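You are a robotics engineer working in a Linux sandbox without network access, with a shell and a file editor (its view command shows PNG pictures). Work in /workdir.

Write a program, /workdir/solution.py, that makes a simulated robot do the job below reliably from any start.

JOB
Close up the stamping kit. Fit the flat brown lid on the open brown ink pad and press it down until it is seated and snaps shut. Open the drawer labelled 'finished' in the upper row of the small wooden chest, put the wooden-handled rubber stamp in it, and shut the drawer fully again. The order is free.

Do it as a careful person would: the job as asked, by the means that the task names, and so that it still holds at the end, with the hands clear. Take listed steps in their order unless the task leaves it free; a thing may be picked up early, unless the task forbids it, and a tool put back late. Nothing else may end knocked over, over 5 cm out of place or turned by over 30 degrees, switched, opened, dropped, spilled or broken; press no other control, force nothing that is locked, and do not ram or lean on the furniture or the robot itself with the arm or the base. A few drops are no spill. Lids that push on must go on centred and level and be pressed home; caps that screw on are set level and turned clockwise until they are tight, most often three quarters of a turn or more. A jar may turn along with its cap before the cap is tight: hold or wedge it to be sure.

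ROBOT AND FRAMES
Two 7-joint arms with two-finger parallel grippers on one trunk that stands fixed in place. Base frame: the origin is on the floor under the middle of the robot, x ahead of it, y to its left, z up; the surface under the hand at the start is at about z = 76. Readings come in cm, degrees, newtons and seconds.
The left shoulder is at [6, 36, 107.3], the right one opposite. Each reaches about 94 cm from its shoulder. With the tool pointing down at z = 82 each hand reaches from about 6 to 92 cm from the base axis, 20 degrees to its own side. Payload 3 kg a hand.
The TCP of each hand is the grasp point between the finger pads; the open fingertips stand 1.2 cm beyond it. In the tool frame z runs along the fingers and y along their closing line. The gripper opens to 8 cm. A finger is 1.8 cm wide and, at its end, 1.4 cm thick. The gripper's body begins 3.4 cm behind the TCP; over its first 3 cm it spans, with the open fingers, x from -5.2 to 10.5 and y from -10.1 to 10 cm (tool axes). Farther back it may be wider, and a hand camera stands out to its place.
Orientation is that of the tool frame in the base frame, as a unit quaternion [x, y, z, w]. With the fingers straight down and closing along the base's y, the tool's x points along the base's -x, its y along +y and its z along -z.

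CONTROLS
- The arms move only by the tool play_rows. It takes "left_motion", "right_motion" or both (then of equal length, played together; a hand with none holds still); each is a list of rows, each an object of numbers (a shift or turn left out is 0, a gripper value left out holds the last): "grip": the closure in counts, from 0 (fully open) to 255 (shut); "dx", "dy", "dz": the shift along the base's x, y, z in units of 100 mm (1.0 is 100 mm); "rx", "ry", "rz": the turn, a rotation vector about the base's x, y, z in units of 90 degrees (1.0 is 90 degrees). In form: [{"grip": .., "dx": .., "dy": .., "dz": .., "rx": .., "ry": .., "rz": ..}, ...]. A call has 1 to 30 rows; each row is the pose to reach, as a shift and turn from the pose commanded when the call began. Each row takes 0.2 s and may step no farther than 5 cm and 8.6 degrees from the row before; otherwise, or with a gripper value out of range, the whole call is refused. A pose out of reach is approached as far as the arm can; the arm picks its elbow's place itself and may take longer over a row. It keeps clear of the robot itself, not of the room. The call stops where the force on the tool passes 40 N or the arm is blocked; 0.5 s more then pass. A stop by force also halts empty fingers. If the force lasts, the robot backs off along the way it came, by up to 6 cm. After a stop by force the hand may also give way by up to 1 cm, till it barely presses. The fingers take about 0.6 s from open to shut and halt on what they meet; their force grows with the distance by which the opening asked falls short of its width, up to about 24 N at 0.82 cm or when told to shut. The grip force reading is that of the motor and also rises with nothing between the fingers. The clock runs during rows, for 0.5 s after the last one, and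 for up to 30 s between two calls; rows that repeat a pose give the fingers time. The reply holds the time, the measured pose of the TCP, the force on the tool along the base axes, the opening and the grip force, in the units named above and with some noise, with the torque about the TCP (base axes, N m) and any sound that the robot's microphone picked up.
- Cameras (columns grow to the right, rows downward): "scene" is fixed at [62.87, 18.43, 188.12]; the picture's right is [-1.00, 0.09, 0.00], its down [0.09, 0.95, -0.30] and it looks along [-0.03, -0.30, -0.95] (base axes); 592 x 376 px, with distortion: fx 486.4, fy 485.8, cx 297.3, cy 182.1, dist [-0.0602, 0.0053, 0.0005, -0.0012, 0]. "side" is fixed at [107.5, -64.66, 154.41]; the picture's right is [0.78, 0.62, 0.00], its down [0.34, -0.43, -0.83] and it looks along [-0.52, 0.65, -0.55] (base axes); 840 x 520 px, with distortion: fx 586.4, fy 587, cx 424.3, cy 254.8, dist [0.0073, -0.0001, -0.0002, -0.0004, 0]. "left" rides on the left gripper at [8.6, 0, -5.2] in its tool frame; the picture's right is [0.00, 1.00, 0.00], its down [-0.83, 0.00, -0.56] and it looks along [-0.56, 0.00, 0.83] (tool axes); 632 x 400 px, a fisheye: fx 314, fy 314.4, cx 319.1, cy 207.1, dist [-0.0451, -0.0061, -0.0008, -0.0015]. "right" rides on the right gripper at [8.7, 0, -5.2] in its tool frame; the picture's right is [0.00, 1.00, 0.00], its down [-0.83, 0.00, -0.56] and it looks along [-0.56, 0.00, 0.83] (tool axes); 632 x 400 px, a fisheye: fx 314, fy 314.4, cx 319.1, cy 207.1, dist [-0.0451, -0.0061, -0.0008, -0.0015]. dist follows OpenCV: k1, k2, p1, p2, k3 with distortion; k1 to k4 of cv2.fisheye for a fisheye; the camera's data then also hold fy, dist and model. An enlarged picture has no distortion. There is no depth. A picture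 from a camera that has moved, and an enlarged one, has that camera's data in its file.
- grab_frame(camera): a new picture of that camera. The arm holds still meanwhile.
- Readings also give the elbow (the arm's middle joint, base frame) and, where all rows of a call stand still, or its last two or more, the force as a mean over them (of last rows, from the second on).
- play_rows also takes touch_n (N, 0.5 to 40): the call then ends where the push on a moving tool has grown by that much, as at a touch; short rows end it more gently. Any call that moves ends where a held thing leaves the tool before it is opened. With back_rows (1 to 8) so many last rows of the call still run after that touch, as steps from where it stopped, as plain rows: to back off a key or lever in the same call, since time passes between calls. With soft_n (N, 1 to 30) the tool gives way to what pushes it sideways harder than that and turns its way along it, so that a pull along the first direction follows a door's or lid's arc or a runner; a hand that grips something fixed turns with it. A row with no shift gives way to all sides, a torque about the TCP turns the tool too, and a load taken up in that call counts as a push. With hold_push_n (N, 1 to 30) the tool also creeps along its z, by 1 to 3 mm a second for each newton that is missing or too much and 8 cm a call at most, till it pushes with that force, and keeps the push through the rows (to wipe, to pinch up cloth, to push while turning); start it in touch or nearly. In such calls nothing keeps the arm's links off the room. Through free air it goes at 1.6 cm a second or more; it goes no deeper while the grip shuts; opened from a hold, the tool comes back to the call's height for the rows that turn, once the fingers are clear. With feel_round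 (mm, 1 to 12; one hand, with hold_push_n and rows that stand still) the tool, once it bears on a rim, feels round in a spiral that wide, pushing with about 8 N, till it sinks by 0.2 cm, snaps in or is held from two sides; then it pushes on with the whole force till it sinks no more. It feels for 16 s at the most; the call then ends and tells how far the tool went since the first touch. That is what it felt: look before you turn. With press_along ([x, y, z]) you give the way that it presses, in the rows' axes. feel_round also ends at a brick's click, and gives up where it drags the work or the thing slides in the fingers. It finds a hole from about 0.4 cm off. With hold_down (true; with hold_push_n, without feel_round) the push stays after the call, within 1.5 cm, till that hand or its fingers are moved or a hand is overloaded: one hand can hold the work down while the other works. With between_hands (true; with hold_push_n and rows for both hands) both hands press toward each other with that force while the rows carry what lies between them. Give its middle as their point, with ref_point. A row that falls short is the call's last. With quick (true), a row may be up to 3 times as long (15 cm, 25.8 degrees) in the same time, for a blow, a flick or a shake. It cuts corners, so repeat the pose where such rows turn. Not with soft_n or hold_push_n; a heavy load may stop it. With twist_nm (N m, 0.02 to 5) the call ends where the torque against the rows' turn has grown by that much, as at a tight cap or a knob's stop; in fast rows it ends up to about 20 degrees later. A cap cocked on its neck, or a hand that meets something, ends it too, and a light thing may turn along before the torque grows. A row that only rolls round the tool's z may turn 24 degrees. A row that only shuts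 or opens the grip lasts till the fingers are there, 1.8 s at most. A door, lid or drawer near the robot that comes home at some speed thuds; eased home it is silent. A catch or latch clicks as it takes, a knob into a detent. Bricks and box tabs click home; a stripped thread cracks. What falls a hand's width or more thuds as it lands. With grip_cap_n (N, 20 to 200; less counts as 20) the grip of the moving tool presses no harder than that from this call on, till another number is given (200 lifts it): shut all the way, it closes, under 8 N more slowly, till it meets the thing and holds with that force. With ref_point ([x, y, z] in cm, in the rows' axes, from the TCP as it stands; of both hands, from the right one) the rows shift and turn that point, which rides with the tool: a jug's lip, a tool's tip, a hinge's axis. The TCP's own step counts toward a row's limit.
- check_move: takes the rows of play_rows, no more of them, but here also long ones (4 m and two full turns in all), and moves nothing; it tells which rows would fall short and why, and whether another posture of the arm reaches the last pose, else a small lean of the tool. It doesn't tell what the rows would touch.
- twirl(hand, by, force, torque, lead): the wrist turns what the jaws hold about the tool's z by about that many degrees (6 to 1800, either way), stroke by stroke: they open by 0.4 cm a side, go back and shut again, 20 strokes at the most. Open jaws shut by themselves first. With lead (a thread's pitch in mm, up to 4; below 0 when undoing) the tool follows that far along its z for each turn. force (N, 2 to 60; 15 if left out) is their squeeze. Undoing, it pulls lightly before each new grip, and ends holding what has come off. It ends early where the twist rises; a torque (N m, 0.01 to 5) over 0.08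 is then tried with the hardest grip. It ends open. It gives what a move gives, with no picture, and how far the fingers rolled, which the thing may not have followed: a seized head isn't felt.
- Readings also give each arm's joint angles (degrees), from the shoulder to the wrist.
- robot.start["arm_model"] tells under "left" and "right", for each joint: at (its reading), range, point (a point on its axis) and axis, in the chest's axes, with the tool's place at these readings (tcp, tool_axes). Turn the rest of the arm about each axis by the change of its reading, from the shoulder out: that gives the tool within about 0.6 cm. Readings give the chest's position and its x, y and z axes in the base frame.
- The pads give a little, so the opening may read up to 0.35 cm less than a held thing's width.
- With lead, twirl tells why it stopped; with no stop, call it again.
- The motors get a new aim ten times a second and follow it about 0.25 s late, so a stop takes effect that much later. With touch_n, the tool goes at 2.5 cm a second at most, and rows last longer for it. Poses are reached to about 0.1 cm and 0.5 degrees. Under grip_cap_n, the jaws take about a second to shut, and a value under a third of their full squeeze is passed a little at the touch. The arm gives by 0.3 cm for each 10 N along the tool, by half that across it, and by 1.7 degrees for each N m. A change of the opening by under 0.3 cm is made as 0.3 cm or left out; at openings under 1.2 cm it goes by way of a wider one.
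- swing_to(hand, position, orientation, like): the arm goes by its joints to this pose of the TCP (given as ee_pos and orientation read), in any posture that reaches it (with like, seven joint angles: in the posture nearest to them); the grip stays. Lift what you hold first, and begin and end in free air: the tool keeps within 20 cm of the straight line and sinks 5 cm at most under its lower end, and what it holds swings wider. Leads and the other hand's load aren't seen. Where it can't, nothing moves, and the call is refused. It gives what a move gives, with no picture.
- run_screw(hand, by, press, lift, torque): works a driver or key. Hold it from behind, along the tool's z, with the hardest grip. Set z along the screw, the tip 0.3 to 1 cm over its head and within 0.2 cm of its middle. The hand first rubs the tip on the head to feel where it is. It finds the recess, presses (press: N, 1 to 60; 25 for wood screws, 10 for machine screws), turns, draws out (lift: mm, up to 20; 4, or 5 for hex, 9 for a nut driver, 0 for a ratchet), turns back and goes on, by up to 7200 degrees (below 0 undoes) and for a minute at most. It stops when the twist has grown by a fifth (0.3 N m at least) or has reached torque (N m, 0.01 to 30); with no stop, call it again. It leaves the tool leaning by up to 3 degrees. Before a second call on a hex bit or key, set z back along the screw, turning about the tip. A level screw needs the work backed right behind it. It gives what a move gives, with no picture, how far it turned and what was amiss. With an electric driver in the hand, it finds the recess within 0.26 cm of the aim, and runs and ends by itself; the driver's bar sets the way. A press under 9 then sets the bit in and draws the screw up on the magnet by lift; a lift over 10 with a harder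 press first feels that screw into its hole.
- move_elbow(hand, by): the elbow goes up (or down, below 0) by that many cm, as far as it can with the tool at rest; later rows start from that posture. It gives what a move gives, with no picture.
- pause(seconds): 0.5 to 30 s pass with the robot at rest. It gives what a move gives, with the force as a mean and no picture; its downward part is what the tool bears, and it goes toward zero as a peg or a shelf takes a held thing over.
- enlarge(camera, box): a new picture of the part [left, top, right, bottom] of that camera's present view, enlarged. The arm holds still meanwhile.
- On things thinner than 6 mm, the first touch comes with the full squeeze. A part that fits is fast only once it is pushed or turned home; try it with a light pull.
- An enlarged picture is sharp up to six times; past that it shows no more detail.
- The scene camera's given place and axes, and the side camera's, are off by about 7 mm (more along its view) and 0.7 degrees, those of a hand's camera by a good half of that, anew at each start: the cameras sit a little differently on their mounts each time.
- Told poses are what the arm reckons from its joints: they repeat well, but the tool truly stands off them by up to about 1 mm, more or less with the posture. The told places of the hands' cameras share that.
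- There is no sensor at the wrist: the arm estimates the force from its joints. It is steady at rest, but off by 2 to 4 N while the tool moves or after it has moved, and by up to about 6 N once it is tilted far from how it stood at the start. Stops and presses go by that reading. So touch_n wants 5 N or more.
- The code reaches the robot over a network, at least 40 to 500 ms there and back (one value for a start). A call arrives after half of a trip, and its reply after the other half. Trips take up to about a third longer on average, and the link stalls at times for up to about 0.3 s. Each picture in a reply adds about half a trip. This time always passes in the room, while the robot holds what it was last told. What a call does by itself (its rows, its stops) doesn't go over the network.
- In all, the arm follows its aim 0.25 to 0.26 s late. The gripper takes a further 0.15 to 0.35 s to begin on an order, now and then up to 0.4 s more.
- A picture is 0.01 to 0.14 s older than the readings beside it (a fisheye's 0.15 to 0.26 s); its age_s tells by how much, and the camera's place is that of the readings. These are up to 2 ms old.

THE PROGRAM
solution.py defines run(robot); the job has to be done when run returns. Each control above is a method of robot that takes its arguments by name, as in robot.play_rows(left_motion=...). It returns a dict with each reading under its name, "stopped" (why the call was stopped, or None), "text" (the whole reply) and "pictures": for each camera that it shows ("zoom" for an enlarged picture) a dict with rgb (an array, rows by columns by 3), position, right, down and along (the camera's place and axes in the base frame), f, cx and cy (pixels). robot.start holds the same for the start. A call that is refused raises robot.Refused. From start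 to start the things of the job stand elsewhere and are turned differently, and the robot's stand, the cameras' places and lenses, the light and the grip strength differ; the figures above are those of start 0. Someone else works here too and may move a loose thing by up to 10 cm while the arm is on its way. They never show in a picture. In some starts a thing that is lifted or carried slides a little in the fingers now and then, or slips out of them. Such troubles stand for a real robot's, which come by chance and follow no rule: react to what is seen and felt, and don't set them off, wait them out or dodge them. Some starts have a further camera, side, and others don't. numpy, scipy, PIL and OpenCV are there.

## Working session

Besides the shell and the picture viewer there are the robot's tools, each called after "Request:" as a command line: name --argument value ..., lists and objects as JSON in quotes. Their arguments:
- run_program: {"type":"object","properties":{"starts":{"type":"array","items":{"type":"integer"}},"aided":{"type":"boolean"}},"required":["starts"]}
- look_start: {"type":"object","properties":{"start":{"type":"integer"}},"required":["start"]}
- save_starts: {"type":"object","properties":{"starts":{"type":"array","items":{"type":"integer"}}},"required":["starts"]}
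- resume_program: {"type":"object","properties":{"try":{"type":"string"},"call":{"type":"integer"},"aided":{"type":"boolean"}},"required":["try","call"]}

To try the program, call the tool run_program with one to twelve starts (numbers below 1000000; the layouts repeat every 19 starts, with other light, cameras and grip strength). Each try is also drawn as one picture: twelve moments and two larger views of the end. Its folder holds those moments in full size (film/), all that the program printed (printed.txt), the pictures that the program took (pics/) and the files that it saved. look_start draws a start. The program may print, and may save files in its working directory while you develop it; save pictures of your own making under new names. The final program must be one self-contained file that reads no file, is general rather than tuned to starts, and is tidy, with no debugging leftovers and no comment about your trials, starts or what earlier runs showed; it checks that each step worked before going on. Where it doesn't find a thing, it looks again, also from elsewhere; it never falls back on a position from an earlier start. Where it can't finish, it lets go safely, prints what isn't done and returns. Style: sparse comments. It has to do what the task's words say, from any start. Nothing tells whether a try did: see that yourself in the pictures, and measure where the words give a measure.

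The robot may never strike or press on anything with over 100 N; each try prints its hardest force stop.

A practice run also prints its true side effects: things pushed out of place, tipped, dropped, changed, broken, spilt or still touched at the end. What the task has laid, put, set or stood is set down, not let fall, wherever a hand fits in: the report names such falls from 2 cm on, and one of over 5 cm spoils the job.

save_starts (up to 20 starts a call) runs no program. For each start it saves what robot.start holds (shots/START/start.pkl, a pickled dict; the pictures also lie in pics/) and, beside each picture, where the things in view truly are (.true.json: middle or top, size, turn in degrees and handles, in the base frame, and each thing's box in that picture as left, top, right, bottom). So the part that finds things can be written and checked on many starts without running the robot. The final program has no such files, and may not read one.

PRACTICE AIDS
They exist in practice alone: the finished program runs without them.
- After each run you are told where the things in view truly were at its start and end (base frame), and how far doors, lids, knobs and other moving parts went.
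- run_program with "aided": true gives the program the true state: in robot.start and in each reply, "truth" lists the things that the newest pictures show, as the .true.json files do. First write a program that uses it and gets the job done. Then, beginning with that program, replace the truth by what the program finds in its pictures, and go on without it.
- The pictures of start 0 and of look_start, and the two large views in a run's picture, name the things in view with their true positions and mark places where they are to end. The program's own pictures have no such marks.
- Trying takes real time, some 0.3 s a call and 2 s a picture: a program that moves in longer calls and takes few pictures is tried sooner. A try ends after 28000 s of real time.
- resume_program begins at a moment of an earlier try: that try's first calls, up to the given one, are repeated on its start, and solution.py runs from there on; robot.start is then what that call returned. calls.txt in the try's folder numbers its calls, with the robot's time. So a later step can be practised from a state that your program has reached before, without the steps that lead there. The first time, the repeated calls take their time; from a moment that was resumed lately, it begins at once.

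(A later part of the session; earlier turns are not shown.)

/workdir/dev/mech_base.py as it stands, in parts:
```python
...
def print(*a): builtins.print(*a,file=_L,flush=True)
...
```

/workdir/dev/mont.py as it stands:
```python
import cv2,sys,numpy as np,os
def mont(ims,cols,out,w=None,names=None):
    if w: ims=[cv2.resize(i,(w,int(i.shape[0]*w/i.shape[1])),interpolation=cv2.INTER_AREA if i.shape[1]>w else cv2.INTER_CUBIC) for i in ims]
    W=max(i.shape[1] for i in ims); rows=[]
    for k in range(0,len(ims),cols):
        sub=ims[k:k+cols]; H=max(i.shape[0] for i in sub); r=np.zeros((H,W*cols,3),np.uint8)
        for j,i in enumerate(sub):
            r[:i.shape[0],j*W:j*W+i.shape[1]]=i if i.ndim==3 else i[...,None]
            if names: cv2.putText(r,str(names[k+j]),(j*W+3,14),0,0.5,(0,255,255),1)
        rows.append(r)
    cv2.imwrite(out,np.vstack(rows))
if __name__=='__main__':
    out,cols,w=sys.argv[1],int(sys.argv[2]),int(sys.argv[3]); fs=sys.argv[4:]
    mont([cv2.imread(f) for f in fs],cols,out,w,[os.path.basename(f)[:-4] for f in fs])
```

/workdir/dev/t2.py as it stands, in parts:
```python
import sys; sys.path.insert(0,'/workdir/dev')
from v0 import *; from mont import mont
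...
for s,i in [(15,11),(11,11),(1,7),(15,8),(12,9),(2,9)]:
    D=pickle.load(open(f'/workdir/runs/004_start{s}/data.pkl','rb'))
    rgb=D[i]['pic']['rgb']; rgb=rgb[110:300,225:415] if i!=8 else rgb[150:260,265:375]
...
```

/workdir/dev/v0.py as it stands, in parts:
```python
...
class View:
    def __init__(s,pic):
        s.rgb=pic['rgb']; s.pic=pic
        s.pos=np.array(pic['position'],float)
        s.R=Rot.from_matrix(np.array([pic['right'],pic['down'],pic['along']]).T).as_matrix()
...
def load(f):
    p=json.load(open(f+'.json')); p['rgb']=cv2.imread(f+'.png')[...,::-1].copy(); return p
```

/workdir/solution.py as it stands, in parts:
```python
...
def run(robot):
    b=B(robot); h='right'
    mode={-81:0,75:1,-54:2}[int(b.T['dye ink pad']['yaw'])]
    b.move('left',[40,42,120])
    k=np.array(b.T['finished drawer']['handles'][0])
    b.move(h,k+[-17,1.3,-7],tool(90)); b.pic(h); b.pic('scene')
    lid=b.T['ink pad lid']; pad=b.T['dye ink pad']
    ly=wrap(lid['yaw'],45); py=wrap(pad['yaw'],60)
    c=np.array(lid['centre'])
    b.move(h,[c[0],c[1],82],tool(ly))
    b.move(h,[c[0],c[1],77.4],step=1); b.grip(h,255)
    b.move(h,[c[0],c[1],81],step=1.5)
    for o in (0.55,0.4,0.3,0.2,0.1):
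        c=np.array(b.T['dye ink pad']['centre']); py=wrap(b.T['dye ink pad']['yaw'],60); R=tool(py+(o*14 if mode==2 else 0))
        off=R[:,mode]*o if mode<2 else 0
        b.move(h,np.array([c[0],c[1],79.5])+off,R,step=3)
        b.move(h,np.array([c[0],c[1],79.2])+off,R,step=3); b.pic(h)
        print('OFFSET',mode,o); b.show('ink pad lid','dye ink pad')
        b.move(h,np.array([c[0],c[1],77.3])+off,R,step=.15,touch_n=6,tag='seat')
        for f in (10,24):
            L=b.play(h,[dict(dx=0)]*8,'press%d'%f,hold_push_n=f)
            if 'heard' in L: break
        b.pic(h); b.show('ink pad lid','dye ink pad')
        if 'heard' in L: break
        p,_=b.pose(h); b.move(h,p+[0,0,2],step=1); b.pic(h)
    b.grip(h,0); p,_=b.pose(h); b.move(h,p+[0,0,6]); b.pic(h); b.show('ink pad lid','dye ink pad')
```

View /workdir/tmp/a.png

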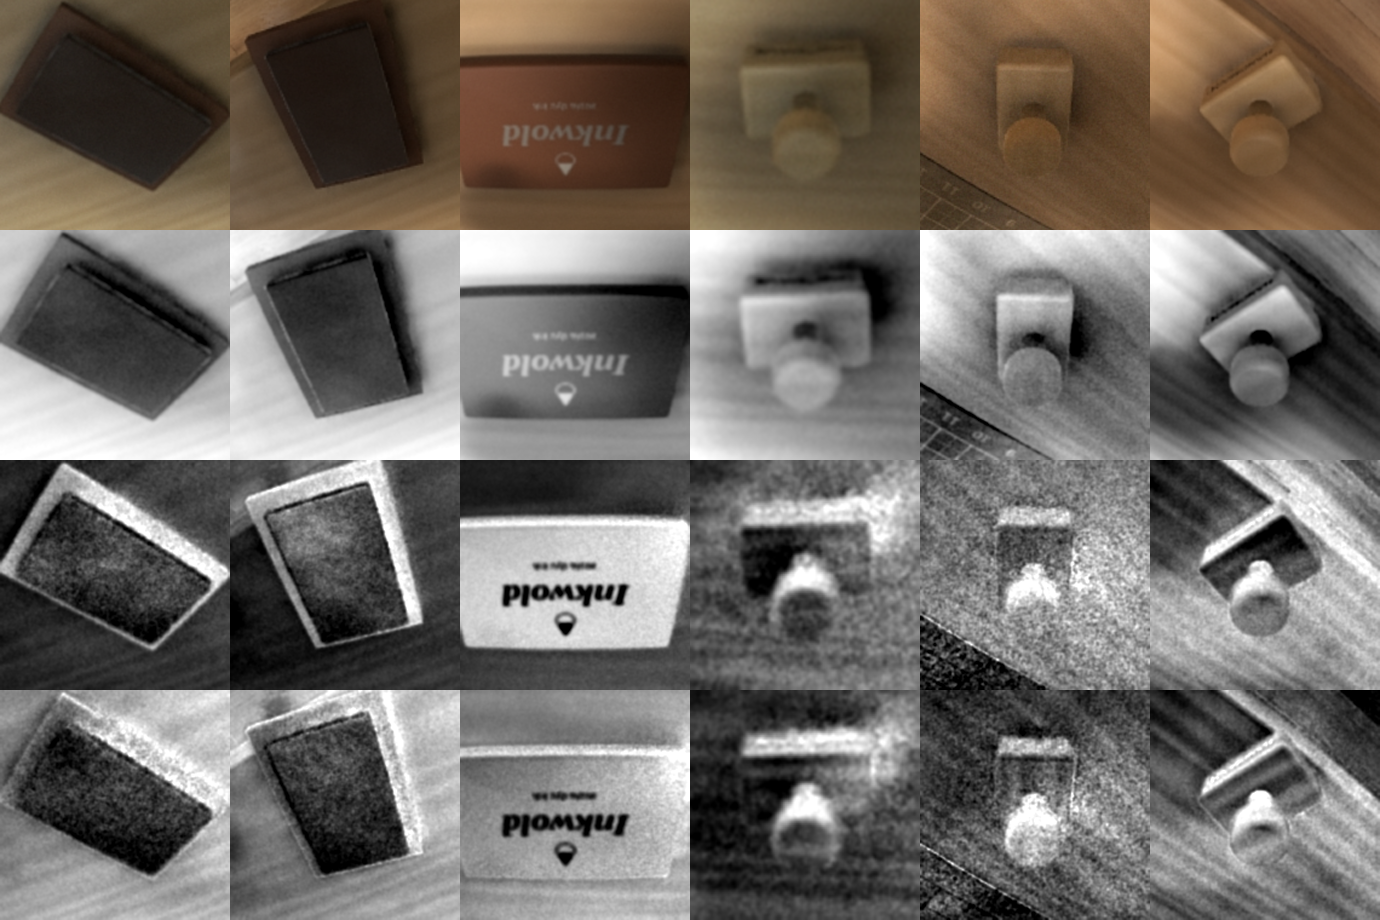

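```bash
cd /workdir; cat > dev/p1_geom.py <<'E'
"""Close up the stamping kit: stamp into the 'finished' drawer, lid onto the ink pad.

Lengths are in cm and angles in degrees, in the base frame.
"""
from collections import namedtuple

import cv2
import numpy as np
from scipy.ndimage import maximum_filter
from scipy.optimize import least_squares
from scipy.spatial.transform import Rotation

TABLE = 76.0
UP = np.array([0.0, 0.0, 1.0])
TIP = 1.2  # fingertips beyond the TCP
PALM = 3.4  # gripper body behind the TCP


# ---------------------------------------------------------------- geometry

def turn(axes, *angles):
    return Rotation.from_euler(axes, angles if len(angles) > 1 else angles[0], degrees=True).as_matrix()


def tool(yaw=0.0, tilt=0.0, roll=0.0):
    """Tool axes: fingers down, leaning by tilt toward the heading yaw, rolled about themselves."""
    return turn("ZYZ", yaw, -tilt, roll) @ np.diag([-1.0, 1.0, -1.0])


def nearest(angle, to, period=180.0):
    return to + (angle - to + period / 2) % period - period / 2


def unit(v):
    return v / (np.linalg.norm(v, axis=-1, keepdims=True) + 1e-12)


def heading(v):
    return float(np.degrees(np.arctan2(v[1], v[0])))


def at_height(p, z):
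    return np.array([p[0], p[1], z])


def gap(a, b):
    return float(np.hypot(a[0] - b[0], a[1] - b[1]))


class Prism:
    """Upright box or cylinder with rounded edges, as a part of a thing's shape."""

    def __init__(self, length, width, z0, z1, rounding=0.0, sides=4, centre=(0.0, 0.0), sharp_foot=False):
        half = np.array([length, width]) / 2 - rounding
        if sides == 4:
            ring = np.array([[1, 1], [-1, 1], [-1, -1], [1, -1]]) * half
        else:
            a = np.arange(sides) * 2 * np.pi / sides
            ring = np.c_[np.cos(a), np.sin(a)] * half
        ring = ring + centre
        self.rounding, self.sides, self.sharp_foot = rounding, sides, sharp_foot
        self.low = np.c_[ring, np.full(sides, z0 + (0 if sharp_foot else rounding))]
        self.high = np.c_[ring, np.full(sides, z1 - rounding)]
        self.walls = unit(np.cross(np.roll(self.low, -1, 0) - self.low, UP))
        self.normals = np.vstack([self.walls, UP, -UP])
        self.limits = np.r_[(self.walls * self.low).sum(1) + rounding, z1, -z0]

    def span(self, eye, points, grow=0.0):
        """Where the rays from eye (0) through the points (1) enter and leave; enter > leave is a miss."""
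        rate = (points - eye) @ self.normals.T
        t = (self.limits + grow - self.normals @ eye) / np.where(np.abs(rate) < 1e-9, 1e-9, rate)
        return np.where(rate < 0, t, -np.inf).max(1), np.where(rate >= 0, t, np.inf).min(1)

    def edges(self, eye, spacing):
        """Points, tangents, outward normals and silhouette flags of the edges that face the eye."""
        wall = self.walls @ eye > self.limits[:-2] - self.rounding
        top, foot = eye[2] > self.high[0, 2], eye[2] < self.low[0, 2]
        middle = (self.low.mean(0) + self.high.mean(0)) / 2
        out = []
        for i in range(self.sides):
            j = (i + 1) % self.sides
            for a, b, one, other, kind in ((self.high[i], self.high[j], wall[i], top, "top"),
                                           (self.low[i], self.low[j], wall[i], foot, "foot"),
                                           (self.low[i], self.high[i], wall[i], wall[i - 1], "post")):
                if not (one or other) or (one and other and kind == "post" and self.sides > 4):
                    continue
                n = max(1, int(round(np.linalg.norm(b - a) / spacing)))
                p = a + (np.arange(n)[:, None] + 0.5) / n * (b - a)
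                along = np.tile(unit(b - a), (n, 1))
                across = unit(np.cross(p - eye, along))
                across *= np.sign(((p - middle) * across).sum(1, keepdims=True) + 1e-9)
                if kind == "foot" and self.sharp_foot:
                    p = p + self.rounding * self.walls[i]
                elif one != other:
                    p = p + self.rounding * across
                else:
                    faces = {"top": UP, "foot": -UP, "post": self.walls[i - 1]}[kind] + self.walls[i]
                    p = p + self.rounding * unit(faces)
                out.append(np.c_[p, along, across, np.full(n, one != other)])
        return np.vstack(out)


def outline(shape, eye, spacing):
    """Visible edge samples of a shape: point, tangent, normal and the weights of the picture's channels."""
    out = []
    for part, rim, inner, crease in shape:
        e = part.edges(eye, spacing)
        hidden, backed = np.zeros(len(e), bool), np.zeros(len(e), bool)
        for other, *_ in shape:
            if other is not part:
                enter, leave = other.span(eye, e[:, :3])
                hidden |= (enter < leave) & (enter < 0.995)
                backed |= (enter < leave) & (enter >= 0.995)
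        look = np.where(e[:, 9:] > 0, np.where(backed[:, None], inner, rim), crease)
        out.append(np.c_[e[:, :9], look][~hidden & look.any(1)])
    return np.vstack(out)


# How an edge shows, going outward: weights of brightness, redness and yellowness, and whether either sign will do.
NONE, ANY, OFF_BROWN, ONTO_BROWN, OFF_WHITE = ((0, 0, 0, 0), (1, 0, 0, 1), (0.7, -3, 0, 0), (0, 3, 1.5, 0),
                                              (-1, 0, 3, 0))
E
cat > dev/p2_view.py <<'E'


# ---------------------------------------------------------------- pictures

class View:
    """A hand camera's picture. mount is that camera's shared correction: a shift and a turn in its own axes."""

    def __init__(self, picture, mount, tcp, axes, opening):
        self.lens, self.mount, self.tcp, self.axes = picture, mount, tcp, axes
        self.rgb = picture["rgb"]
        self.told = np.array(picture["position"], float)
        self.told_axes = Rotation.from_matrix(np.array([picture[k] for k in ("right", "down", "along")]).T).as_matrix()
        self.fingers = [Prism(2.4, 4.4, -4.5, TIP + 0.2, centre=(0, s * (opening / 2 + 1.9))) for s in (-1, 1)]
        self.fingers.append(Prism(8, 21, -12, -PALM - 0.6))
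        r, g, b = np.log(cv2.GaussianBlur(self.rgb.astype(np.float32), (0, 0), 0.8) + 6).transpose(2, 0, 1)
        self.channels = np.dstack([g, r - g, g - b])
        self.grain = None

    def camera(self, mount=None):
        m = self.mount if mount is None else mount
        return self.told + self.told_axes @ m[:3], self.told_axes @ Rotation.from_rotvec(m[3:], degrees=True).as_matrix()

    def project(self, points, mount=None):
        eye, axes = self.camera(mount)
        x, y, z = np.moveaxis((points - eye) @ axes, -1, 0)
        lens = self.lens
        if lens.get("model") == "fisheye":
            r = np.hypot(x, y) + 1e-9
            a = np.minimum(np.arctan2(r, z), 1.3)
            gain = a * np.polyval([*lens["dist"][::-1], 1], a * a) / r
        else:
            gain = 1 / np.maximum(z, 1e-3)
        return np.stack([x * gain * lens["f"] + lens["cx"], y * gain * lens.get("fy", lens["f"]) + lens["cy"]], -1)

    def sees(self, points, blockers=()):
        """Which points lie in the picture, clear of the fingers and of the (prism, axes, origin) blockers."""
        flat = points.reshape(-1, 3)
        eye, axes = self.camera()
        uv = self.project(flat)
        ok = (uv > 3).all(1) & (uv < np.array(self.rgb.shape[1::-1]) - 4).all(1) & (unit(flat - eye) @ axes[:, 2] > 0.53)
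        for part, frame, origin in [(f, self.axes, self.tcp) for f in self.fingers] + list(blockers):
            enter, leave = part.span((eye - origin) @ frame, (flat - origin) @ frame)
            ok &= ~((enter < leave) & (enter < 0.99) & (leave > 0))
        return ok.reshape(points.shape[:-1])

    def sample(self, uv, image=None):
        uv = uv.astype(np.float32)
        return cv2.remap(self.channels if image is None else image, uv[..., 0], uv[..., 1], cv2.INTER_LINEAR,
                         borderMode=cv2.BORDER_REPLICATE)

    def edge_samples(self, shape, axes, origin, spacing, blockers=()):
        """The shape's edge samples in sight: points in its own frame, pixels, picture normals, channel weights."""
        e = outline(shape, (self.camera()[0] - origin) @ axes, spacing)
        e = e[self.sees(e[:, :3] @ axes.T + origin, blockers)]
        uv, ahead, aside = (self.project(p @ axes.T + origin) for p in
                            (e[:, :3], e[:, :3] + 0.05 * e[:, 3:6], e[:, :3] + 0.05 * e[:, 6:9]))
        normal = unit(ahead - uv)[:, ::-1] * [1, -1]
        normal *= np.sign(((aside - uv) * normal).sum(1, keepdims=True) + 1e-12)
        return e[:, :3], uv, normal, e[:, 9:]

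    def find_edges(self, uv, normal, look, reach):
        """Offset along each normal of the best edge within reach pixels, and its strength."""
        steps = np.arange(-reach - 5, reach + 5.25, 0.5)
        lines = uv[:, None] + steps[None, :, None] * normal[:, None]
        side = normal[:, None, ::-1] * [1, -1]
        profile = sum(self.sample(lines + s * side) for s in (-2, -1, 0, 1, 2)) / 5
        profile = (profile * look[:, None, :3]).sum(2)
        slope = np.gradient(profile, 0.5, axis=1)
        slope = cv2.GaussianBlur(slope, (9, 1), 1.3) - 0.7 * cv2.GaussianBlur(slope, (21, 1), 7)
        slope = np.where(look[:, 3:] > 0, np.abs(slope), slope)
        merit = np.where(np.abs(steps) <= reach, slope * (1 - 0.5 * (steps / reach) ** 2), -np.inf)
        k, rows = merit.argmax(1), np.arange(len(uv))
        before, peak, after = slope[rows, k - 1], slope[rows, k], slope[rows, k + 1]
        shift = np.clip((before - after) / (2 * np.minimum(before - 2 * peak + after, -1e-9)), -1, 1)
        return steps[k] + 0.5 * shift, peak


Fit = namedtuple("Fit", "x quality")


def fit(views, shape, place, x0, slack, reaches=(8, 4, 2.5, 2), faint=0.02, blockers=(), mount=None):
    """Fit a shape's edges to the pictures.

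    place(x, view) gives the shape's axes and origin; x may stray from x0 by about slack. If a mount is given,
    it is fitted too, in place. The quality is the share of edge samples that agree, in the worst view.
    """
    n = len(x0)
    prior, slack = np.array(x0, float), np.array(slack, float)
    x = prior.copy()
    if mount is not None:
        x, prior, slack = np.r_[x, mount], np.r_[prior, np.zeros(6)], np.r_[slack, np.full(6, 0.4)]
    for reach in reaches:
        data = []
        for view in views:
            axes, origin = place(x[:n], view)
            spacing = max(0.15, np.linalg.norm(view.camera()[0] - origin) / 90)
            points, uv, normal, look = view.edge_samples(shape, axes, origin, spacing, blockers)
            if len(points) < 12:
                return Fit(x[:n], 0.0)
            offset, strength = view.find_edges(uv, normal, look, reach)
            data.append((view, points, (uv * normal).sum(1) + offset, normal, np.clip(strength / faint - 0.3, 0, 1)))

        def misses(p):
            out = []
            for view, points, target, normal, _ in data:
                axes, origin = place(p[:n], view)
                uv = view.project(points @ axes.T + origin, None if mount is None else p[n:])
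                out.append((uv * normal).sum(1) - target)
            return out

        def cost(p):
            soft = max(0.6, reach / 4)
            return np.concatenate([np.sign(m) * soft * np.sqrt(np.log1p((m / soft) ** 2) * d[4] * 60 / len(m))
                                   for m, d in zip(misses(p), data)] + [(p - prior) / slack])

        start = x
        x = start + least_squares(lambda d: cost(start + d), np.zeros(len(x)), x_scale=slack, max_nfev=12, method="trf").x
        if mount is not None:
            mount[:] = x[n:]
    return Fit(x[:n], min(float(np.mean((np.abs(m) < 1.2) * d[4])) for m, d in zip(misses(x), data)))


def on_table(x, view=None):
    """Placement (x, y, yaw) of a thing that stands on the table."""
    return turn("z", x[2]), at_height(x, TABLE)
E
cat > dev/lib.py <<'E'
import sys,pickle,glob,json,os; sys.path.insert(0,'/workdir/dev')
from mont import mont
for _f in sorted(glob.glob('/workdir/dev/p[1-3]_*.py')): exec(compile(open(_f).read(),_f,'exec'))
np.set_printoptions(precision=2,suppress=True,linewidth=170)
S=[1,2,8,11,12,15,18,22]
def data(s):
    D=pickle.load(open(f'/workdir/runs/004_start{s}/data.pkl','rb')); M={'left':np.zeros(6),'right':np.zeros(6)}
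    for d in D: d['v']=View(d['pic'],M[d['hand']],np.array(d['pos']),Rotation.from_quat(d['quat']).as_matrix(),8.)
    return D,M
def true3(d,n): t=d['truth'][n]; return np.array([*t['centre'][:2],t['yaw']])
def overlay(v,shape,axes,origin,size=220,sp=.3,blockers=(),margin=12):
    _,uv,n,look=v.edge_samples(shape,axes,origin,sp,blockers)
    if not len(uv): return np.zeros((size,size,3),np.uint8)
    c=(uv.min(0)+uv.max(0))/2; half=(uv.max(0)-uv.min(0)).max()/2+margin; k=size/2/half
    im=cv2.warpAffine(v.rgb[...,::-1],np.array([[k,0,size/2-k*c[0]],[0,k,size/2-k*c[1]]]),(size,size),flags=cv2.INTER_CUBIC)
    im=np.clip(im*(200/np.percentile(im,98)),0,255).astype(np.uint8)
    for p in (uv-c)*k+size/2: cv2.circle(im,(int(p[0]*8),int(p[1]*8)),5,(0,255,0),-1,cv2.LINE_AA,3)
    return im
def loadpic(f):
    p=json.load(open(f+'.json')); p['rgb']=cv2.imread(f+'.png')[...,::-1].copy(); return p
E
cat > dev/t3.py <<'E'
from lib import *
import time
for r,L,W in [(0.0,9.2,6.0),(0.12,9.2,6.0),(0.2,9.2,6.0)]:
  LID=[(Prism(L,W,0,1.1,r,sharp_foot=True),OFF_BROWN,NONE,NONE)]
  print('r',r)
  for s in S:
    D,M=data(s); vs=[d['v'] for d in D if d['tag']=='lid']; t=true3(D[4],'ink pad lid')
    t0=time.time()
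    f=fit(vs,LID,on_table,t+[.3,.2,2],[2,2,10],reaches=(14,8,4,2.5,2),mount=M['left'])
    print(s,f.x-t,'%.2f'%f.quality,M['left'],'single',np.array([fit([v],LID,on_table,t,[2,2,10]).x[:2]-t[:2] for v in vs]).ravel(),'%.1f'%(time.time()-t0))
E
cd dev; python3 t3.py
```

```text
r 0.0
1 [ 0.02 -0.06  0.38] 0.69 [ 0.5  -0.55 -0.36 -0.29 -0.34 -0.04] single [ 0.17 -0.05  0.   -0.11  0.02 -0.08  0.04 -0.04] 0.3
2 [ 0.    0.09 -0.14] 0.80 [-0.14 -0.73  0.04  0.09  0.08  0.08] single [ 0.06  0.1  -0.01 -0.06 -0.    0.07  0.    0.1 ] 0.3
8 [ 0.05 -0.02  0.22] 0.71 [ 0.21 -0.03  1.1   0.08  0.07 -0.15] single [ 0.16 -0.01  0.05 -0.09  0.05 -0.03  0.05 -0.  ] 0.2
11 [-0.    0.14  0.23] 0.72 [ 0.01  0.23 -0.21 -0.42  0.12 -0.05] single [ 0.12  0.14  0.    0.08  0.    0.15 -0.01  0.14] 0.2
12 [-0.1   0.07 -0.38] 0.77 [ 0.08 -0.28  0.13 -0.16  0.12  0.04] single [-0.    0.07 -0.1   0.   -0.1   0.06 -0.1   0.08] 0.2
15 [-0.18 -0.1  -0.11] 0.78 [-0.2  -0.4   0.26 -0.42 -0.11  0.09] single [-0.16 -0.1  -0.18 -0.1  -0.18 -0.09 -0.19 -0.1 ] 0.2
18 [ 0.02 -0.12  0.09] 0.70 [ 0.19 -0.55 -0.2  -0.38  0.37  0.04] single [ 0.12 -0.12  0.   -0.2   0.01 -0.14  0.03 -0.1 ] 0.2
22 [-0.23 -0.1  -0.01] 0.82 [-0.3  -0.53 -0.11 -0.5  -0.27 -0.01] single [-0.17 -0.09 -0.24 -0.19 -0.23 -0.12 -0.22 -0.08] 0.2
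r 0.12
1 [ 0.03 -0.04  0.21] 0.71 [ 0.47 -0.55 -0.21 -0.25 -0.24  0.12] single [ 0.16 -0.03  0.02 -0.14  0.03 -0.06  0.05 -0.03] 0.2
2 [ 0.01  0.1  -0.18] 0.81 [-0.15 -0.72  0.17  0.17  0.11  0.13] single [ 0.04  0.1   0.01 -0.08  0.01  0.09  0.01  0.1 ] 0.2
8 [ 0.06 -0.01  0.18] 0.81 [ 0.19 -0.03  1.22  0.13  0.11 -0.1 ] single [ 0.14 -0.01  0.06 -0.11  0.06 -0.01  0.06 -0.  ] 0.2
11 [0.01 0.15 0.2 ] 0.82 [ 0.    0.23 -0.1  -0.33  0.13 -0.05] single [ 0.09  0.14  0.02  0.06  0.01  0.16 -0.    0.14] 0.2
12 [-0.09  0.08 -0.41] 0.81 [ 0.07 -0.28  0.25 -0.09  0.15  0.08] single [-0.02  0.08 -0.09 -0.02 -0.09  0.08 -0.09  0.08] 0.2
15 [-0.17 -0.1  -0.12] 0.79 [-0.2  -0.43  0.38 -0.44 -0.13  0.09] single [-0.17 -0.1  -0.16 -0.11 -0.16 -0.08 -0.19 -0.1 ] 0.2
18 [ 0.03 -0.11  0.1 ] 0.82 [ 0.18 -0.55 -0.06 -0.31  0.42  0.04] single [ 0.11 -0.11  0.02 -0.21  0.02 -0.13  0.04 -0.1 ] 0.2
22 [-0.22 -0.09 -0.06] 0.81 [-0.31 -0.53  0.02 -0.44 -0.24  0.04] single [-0.18 -0.08 -0.23 -0.21 -0.22 -0.11 -0.21 -0.08] 0.2
r 0.2
1 [ 0.04 -0.04  0.22] 0.71 [ 0.46 -0.55 -0.12 -0.22 -0.22  0.11] single [ 0.14 -0.03  0.03 -0.14  0.03 -0.06  0.05 -0.03] 0.3
2 [ 0.02  0.1  -0.22] 0.81 [-0.15 -0.72  0.25  0.21  0.12  0.16] single [ 0.04  0.1   0.02 -0.09  0.02  0.09  0.02  0.11] 0.2
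8 [ 0.07 -0.    0.15] 0.82 [ 0.19 -0.03  1.3   0.18  0.12 -0.07] single [ 0.13 -0.    0.07 -0.12  0.07 -0.01  0.07 -0.  ] 0.2
11 [0.02 0.15 0.19] 0.82 [ 0.    0.24 -0.02 -0.27  0.14 -0.04] single [0.07 0.14 0.02 0.05 0.02 0.17 0.   0.14] 0.2
12 [-0.08  0.08 -0.44] 0.82 [ 0.07 -0.27  0.33 -0.03  0.15  0.09] single [-0.03  0.08 -0.08 -0.03 -0.08  0.08 -0.08  0.08] 0.2
15 [-0.16 -0.1  -0.12] 0.79 [-0.2  -0.44  0.47 -0.46 -0.13  0.08] single [-0.17 -0.1  -0.15 -0.13 -0.15 -0.07 -0.18 -0.1 ] 0.2
18 [ 0.03 -0.11  0.1 ] 0.82 [ 0.17 -0.55  0.02 -0.27  0.44  0.05] single [ 0.09 -0.11  0.03 -0.22  0.03 -0.12  0.04 -0.1 ] 0.2
22 [-0.21 -0.08 -0.09] 0.82 [-0.31 -0.53  0.11 -0.42 -0.22  0.08] single [-0.19 -0.07 -0.22 -0.22 -0.21 -0.1  -0.21 -0.07] 0.2
```

```bash
cd /workdir/dev; cat > t3.py <<'E'
from lib import *
LID=[(Prism(9.2,6,0,1.1,.15,sharp_foot=True),OFF_BROWN,NONE,NONE)]
ims=[]
for s in [1,2]:
    D,M=data(s); vs=[d['v'] for d in D if d['tag']=='lid']; t=true3(D[4],'ink pad lid')
    f=fit(vs,LID,on_table,t+[.3,.2,2],[2,2,10],reaches=(14,8,4,2.5,2),mount=M['left'])
    ims+=[overlay(v,LID,*on_table(f.x),size=340) for v in vs]
    for v in vs:
        P,uv,n,look=v.edge_samples(LID,*on_table(f.x),.25); o,st=v.find_edges(uv,n,look,4)
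        side=np.where(abs(P[:,0])>4.5,np.where(P[:,0]>0,0,1),np.where(P[:,1]>0,2,3))
        print(s,[('%.2f'%np.median(o[side==k]),'%.2f'%np.median(st[side==k]),'%.1f'%np.median(P[side==k,2])) for k in range(4)],v.lens['age_s'])
mont(ims,4,'/workdir/tmp/a.png')
E
python3 t3.py
```

```text
1 [('-0.10', '0.19', '1.0'), ('0.14', '0.13', '1.0'), ('-0.02', '0.23', '1.0'), ('-1.52', '0.34', '0.0')] 0.192
1 [('-0.44', '0.20', '1.1'), ('-2.00', '0.22', '0.0'), ('0.04', '0.20', '1.0'), ('0.48', '0.17', '0.0')] 0.212
1 [('0.19', '0.19', '0.0'), ('-0.74', '0.16', '1.1'), ('0.05', '0.16', '1.0'), ('0.25', '0.15', '0.0')] 0.2
1 [('0.05', '0.18', '1.0'), ('0.71', '0.10', '1.0'), ('-0.03', '0.15', '1.1'), ('-0.74', '0.17', '0.0')] 0.197
2 [('0.09', '0.27', '1.0'), ('0.22', '0.17', '1.0'), ('-0.32', '0.30', '1.0'), ('-0.56', '0.40', '0.0')] 0.222
2 [('-0.13', '0.28', '1.1'), ('-3.50', '0.22', '0.0'), ('-0.02', '0.27', '1.0'), ('0.15', '0.24', '0.0')] 0.23
2 [('0.10', '0.23', '0.0'), ('-0.27', '0.20', '1.1'), ('0.23', '0.20', '1.0'), ('0.24', '0.20', '0.0')] 0.222
2 [('0.03', '0.26', '1.0'), ('0.35', '0.15', '1.0'), ('-0.15', '0.15', '1.1'), ('-0.16', '0.24', '0.0')] 0.206
```

View /workdir/tmp/a.png

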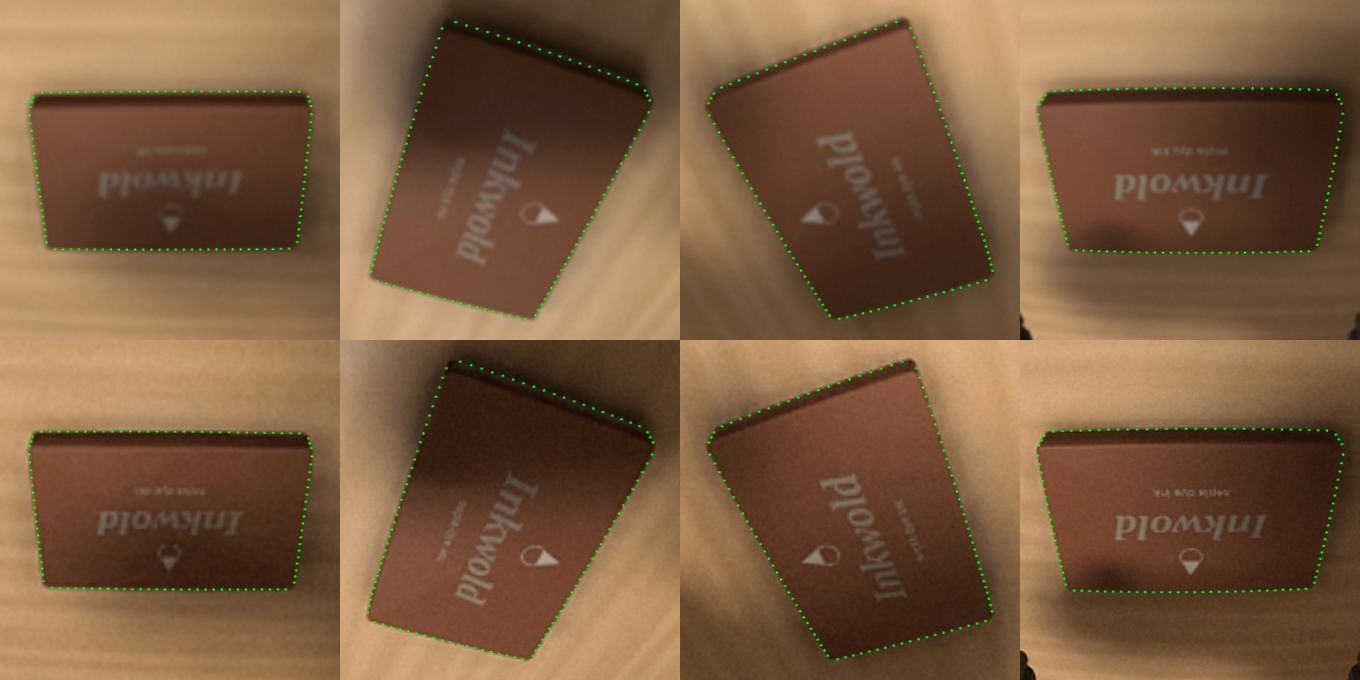

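```bash
cd /workdir/dev; python3 - <<'E'
s=open('p1_geom.py').read()
s=s.replace('''        """Points, tangents, outward normals and silhouette flags of the edges that face the eye."""''','''        """Points, tangents, outward normals and kinds (0 crease, 1 silhouette, 2 at the foot) of the edges in sight."""''')
s=s.replace("np.full(n, one != other)])","np.full(n, (one != other) * (1 + (kind == \"foot\")))])")
a=s.index('def outline'); 
s=s[:a]+'''# How an edge shows, going outward: weights of brightness, redness and yellowness, and whether either sign will do.
NONE, ANY = (0, 0, 0, 0), (1, 0, 0, 1)
OFF_BROWN, ONTO_BROWN, OFF_WHITE = (0.7, -3, 0, 0), (0, 3, 1.5, 0), (-1, 0, 3, 0)

# A prism with the look of its edges: against the room, against other parts, between its faces and at its foot.
Part = namedtuple("Part", "prism rim inner crease foot", defaults=(NONE,) * 4)


def outline(shape, eye, spacing):
    """Visible edge samples of a list of parts: point, tangent, outward normal and look."""
    out = []
    for part in shape:
        e = part.prism.edges(eye, spacing)
        hidden, kind = np.zeros(len(e), bool), e[:, 9].astype(int)
        for other in shape:
            if other is not part:
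                enter, leave = other.prism.span(eye, e[:, :3])
                hidden |= (enter < leave) & (enter < 0.995)
                kind[(enter < leave) & (kind == 1)] = 3
        look = np.array([part.crease, part.rim, part.foot, part.inner], float)[kind]
        out.append(np.c_[e[:, :9], look][~hidden & look.any(1)])
    return np.vstack(out)


LID_TOP, PAD_TOP, SEAT = 1.1, 1.3, 0.7
LID_BODY = Prism(9.2, 6.0, 0, LID_TOP, 0.15, sharp_foot=True)
LID = [Part(LID_BODY, OFF_BROWN)]
HELD_LID = [Part(LID_BODY, OFF_BROWN, foot=OFF_BROWN)]
PAD = [Part(Prism(9.4, 6.2, 0, SEAT, 0.08, sharp_foot=True), OFF_BROWN),
       Part(Prism(8.0, 4.8, SEAT, PAD_TOP, sharp_foot=True), inner=ONTO_BROWN)]
STAMP = [Part(Prism(5.0, 3.5, 0.4, 2.2, 0.25), ANY, ANY, ANY),
         Part(Prism(1.1, 1.1, 2.2, 4.5, sides=12), ANY, ANY),
         Part(Prism(2.5, 2.5, 4.4, 5.9, 0.45, sides=20), ANY, ANY, NONE, ANY)]
'''
open('p1_geom.py','w').write(s)
E
cat > t4.py <<'E'
from lib import *
from scipy.optimize import minimize
# start 0: calibrate the right camera on the pad, then look at zooms
def V(f,M,open_=0.):
    p=loadpic(f); v=View(p,M,np.array([0,0,500.]),np.eye(3),8); return v
P='/workdir/runs/002_start0/pics/'; Q='/workdir/runs/003_start0/pics/'
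M=np.zeros(6)
vs=[V(P+n,M) for n in ('003_right','006_right','010_right')]
f=fit(vs,PAD[:1],on_table,[50,-25.1,4],[.05,.05,1],reaches=(14,8,4,2.5,2),mount=M); print(f,M)
ims=[overlay(V(P+'007_zoom',M),PAD,*on_table(f.x),size=440)]
for n in ('011_zoom','015_zoom'):
    v=V(P+n,M); g=fit([v],STAMP,on_table,[50.4,-34.9,161],[1,1,5],reaches=(20,12,6,4)); print(g)
    ims.append(overlay(v,STAMP,*on_table(g.x),size=440,sp=.2))
mont(ims,3,'/workdir/tmp/a.png')
for s in S:
    D,M=data(s); vs=[d['v'] for d in D if d['tag']=='lid']; t=true3(D[4],'ink pad lid')
    f=fit(vs,LID,on_table,t+[.3,.2,2],[2,2,10],reaches=(14,8,4,2.5,2),mount=M['left'])
    print(s,f.x-t,'%.2f'%f.quality,M['left'],'single',np.array([fit([v],LID,on_table,t,[2,2,10]).x[:2]-f.x[:2] for v in vs]).ravel())
E
python3 t4.py
```

```text
Fit(x=array([ 50.06, -25.09,   3.6 ]), quality=0.96875) [ 0.38 -0.12 -0.29  0.11 -0.27 -0.32]
Fit(x=array([ 50.52, -34.91, 159.77]), quality=0.3677906692388787)
Fit(x=array([ 50.57, -34.89, 161.14]), quality=0.391407827523535)
1 [ 0.05 -0.03  0.14] 0.95 [ 0.46 -0.5  -0.15 -0.18 -0.21  0.21] single [ 0.01  0.01 -0.01  0.   -0.   -0.03  0.02  0.01]
2 [ 0.02  0.11 -0.13] 0.97 [-0.15 -0.72  0.22  0.14  0.11  0.11] single [-0.01  0.   -0.   -0.02  0.   -0.01 -0.    0.  ]
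8 [ 0.08 -0.    0.16] 0.99 [ 0.19 -0.01  1.28  0.13  0.12 -0.08] single [ 0.01 -0.   -0.    0.   -0.   -0.01  0.01  0.  ]
11 [0.03 0.16 0.36] 0.99 [ 0.02  0.24 -0.03 -0.39  0.13 -0.2 ] single [-0.01 -0.01  0.01  0.02 -0.    0.04 -0.   -0.01]
12 [-0.07  0.09 -0.31] 0.99 [ 0.08 -0.26  0.31 -0.11  0.14 -0.05] single [ 0.01 -0.   -0.    0.01 -0.    0.    0.01 -0.  ]
15 [-0.13 -0.08  0.05] 0.94 [-0.18 -0.41  0.48 -0.59 -0.13 -0.02] single [-0.02 -0.01  0.    0.06 -0.01  0.06  0.01 -0.01]
18 [ 0.05 -0.1   0.13] 1.00 [ 0.17 -0.51 -0.   -0.28  0.45  0.03] single [-0.   -0.   -0.01  0.   -0.   -0.02  0.02  0.01]
22 [-0.2  -0.08 -0.12] 1.00 [-0.31 -0.52  0.08 -0.46 -0.21  0.12] single [-0.01  0.01 -0.   -0.02  0.   -0.02  0.    0.01]
```

View /workdir/tmp/a.png

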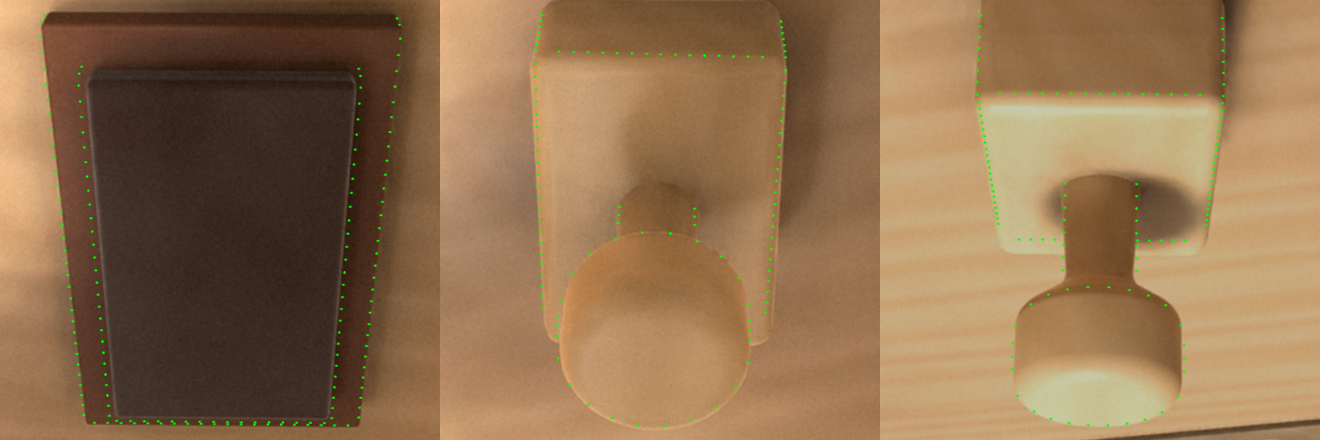

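```bash
cd /workdir/dev; cat > t5.py <<'E'
from lib import *
from scipy.optimize import minimize
def V(f,M):
    return View(loadpic(f),M,np.array([0,0,500.]),np.eye(3),8)
P='/workdir/runs/002_start0/pics/'; Q='/workdir/runs/003_start0/pics/'
M=np.array([ 0.38,-0.12,-0.29,0.11,-0.27,-0.32])
def tune(vs,mk,x0,pose,reach):
    def c(x):
        t=0
        for v in vs:
            _,uv,n,look=v.edge_samples(mk(x[3:]),*on_table(x[:3]),.15)
            o,st=v.find_edges(uv,n,look,reach); t+=np.mean(np.log1p(o**2))
        return t
    x=np.r_[pose,x0]
    for k in range(3):
        sim=np.vstack([x,x+np.diag(np.r_[.05,.05,.5,np.full(len(x0),.12/(k+1))])])
        r=minimize(c,x,method='Nelder-Mead',options=dict(initial_simplex=sim,maxfev=400)); x=r.x
    print(x,r.fun); return x
mk=lambda d:[Part(Prism(9.4,6.2,0,d[2],0.08,sharp_foot=True),OFF_BROWN),Part(Prism(d[0],d[1],d[2],PAD_TOP,sharp_foot=True),inner=ONTO_BROWN)]
vs=[V(P+n,M) for n in ('003_right','006_right','010_right')]+[V(Q+'016_right',M)]
tune(vs[:3],mk,[7.7,4.5,.7],[50.06,-25.09,3.6],4)
mk=lambda d:[Part(Prism(5.0,3.5,0.4,d[0],d[1]),ANY,ANY,ANY),Part(Prism(d[2],d[2],d[0],d[4]+.1,sides=12),ANY,ANY),Part(Prism(d[3],d[3],d[4],5.9,d[5],sides=20),ANY,ANY,NONE,ANY)]
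vs=[V(P+n,M) for n in ('010_right','014_right','006_right','003_right')]
x=tune(vs,mk,[2.5,.2,1.05,2.4,4.3,.45],[50.45,-34.9,161],4)
ims=[overlay(V(P+n,M),mk(x[3:]),*on_table(x[:3]),size=400,sp=.2,margin=40) for n in ('011_zoom','015_zoom')]
# chest front, rectified, from the calibrated left camera
D,MM=data(18); vs=[d['v'] for d in D if d['tag']=='lid']; t=true3(D[4],'ink pad lid')
fit(vs,LID,on_table,t,[2,2,10],reaches=(14,8,4,2.5,2),mount=MM['left'])
v=D[2]['v']; k=D[2]['truth']['finished drawer']['handles'][0]
for dx in (2.4,):
    yy,zz=np.meshgrid(np.arange(20+12.8,-8,-.05),np.arange(97,76.99,-.05))
    im=v.sample(v.project(np.dstack([yy*0+k[0]+dx,yy+k[1],zz])),v.rgb)[...,::-1].copy()
    for z in range(78,97,2): cv2.line(im,(0,int((97-z)*20)),(12,int((97-z)*20)),(0,0,255)); cv2.putText(im,str(z),(14,int((97-z)*20)+4),0,.35,(0,0,255))
    for y in (0,12.8,25.6): cv2.line(im,(int((32.8-y)*20),0),(int((32.8-y)*20),400),(255,0,0))
    ims.append(im[:400])
cv2.imwrite('/workdir/tmp/a.png',np.hstack(ims))
E
python3 t5.py
```

```text
[ 50.09 -25.09   3.69   7.72   4.73   0.67] 0.7464696751254108
[ 50.4  -34.9  160.23   2.46   0.32   1.11   2.4    4.4    0.52] 2.668912299089872
```

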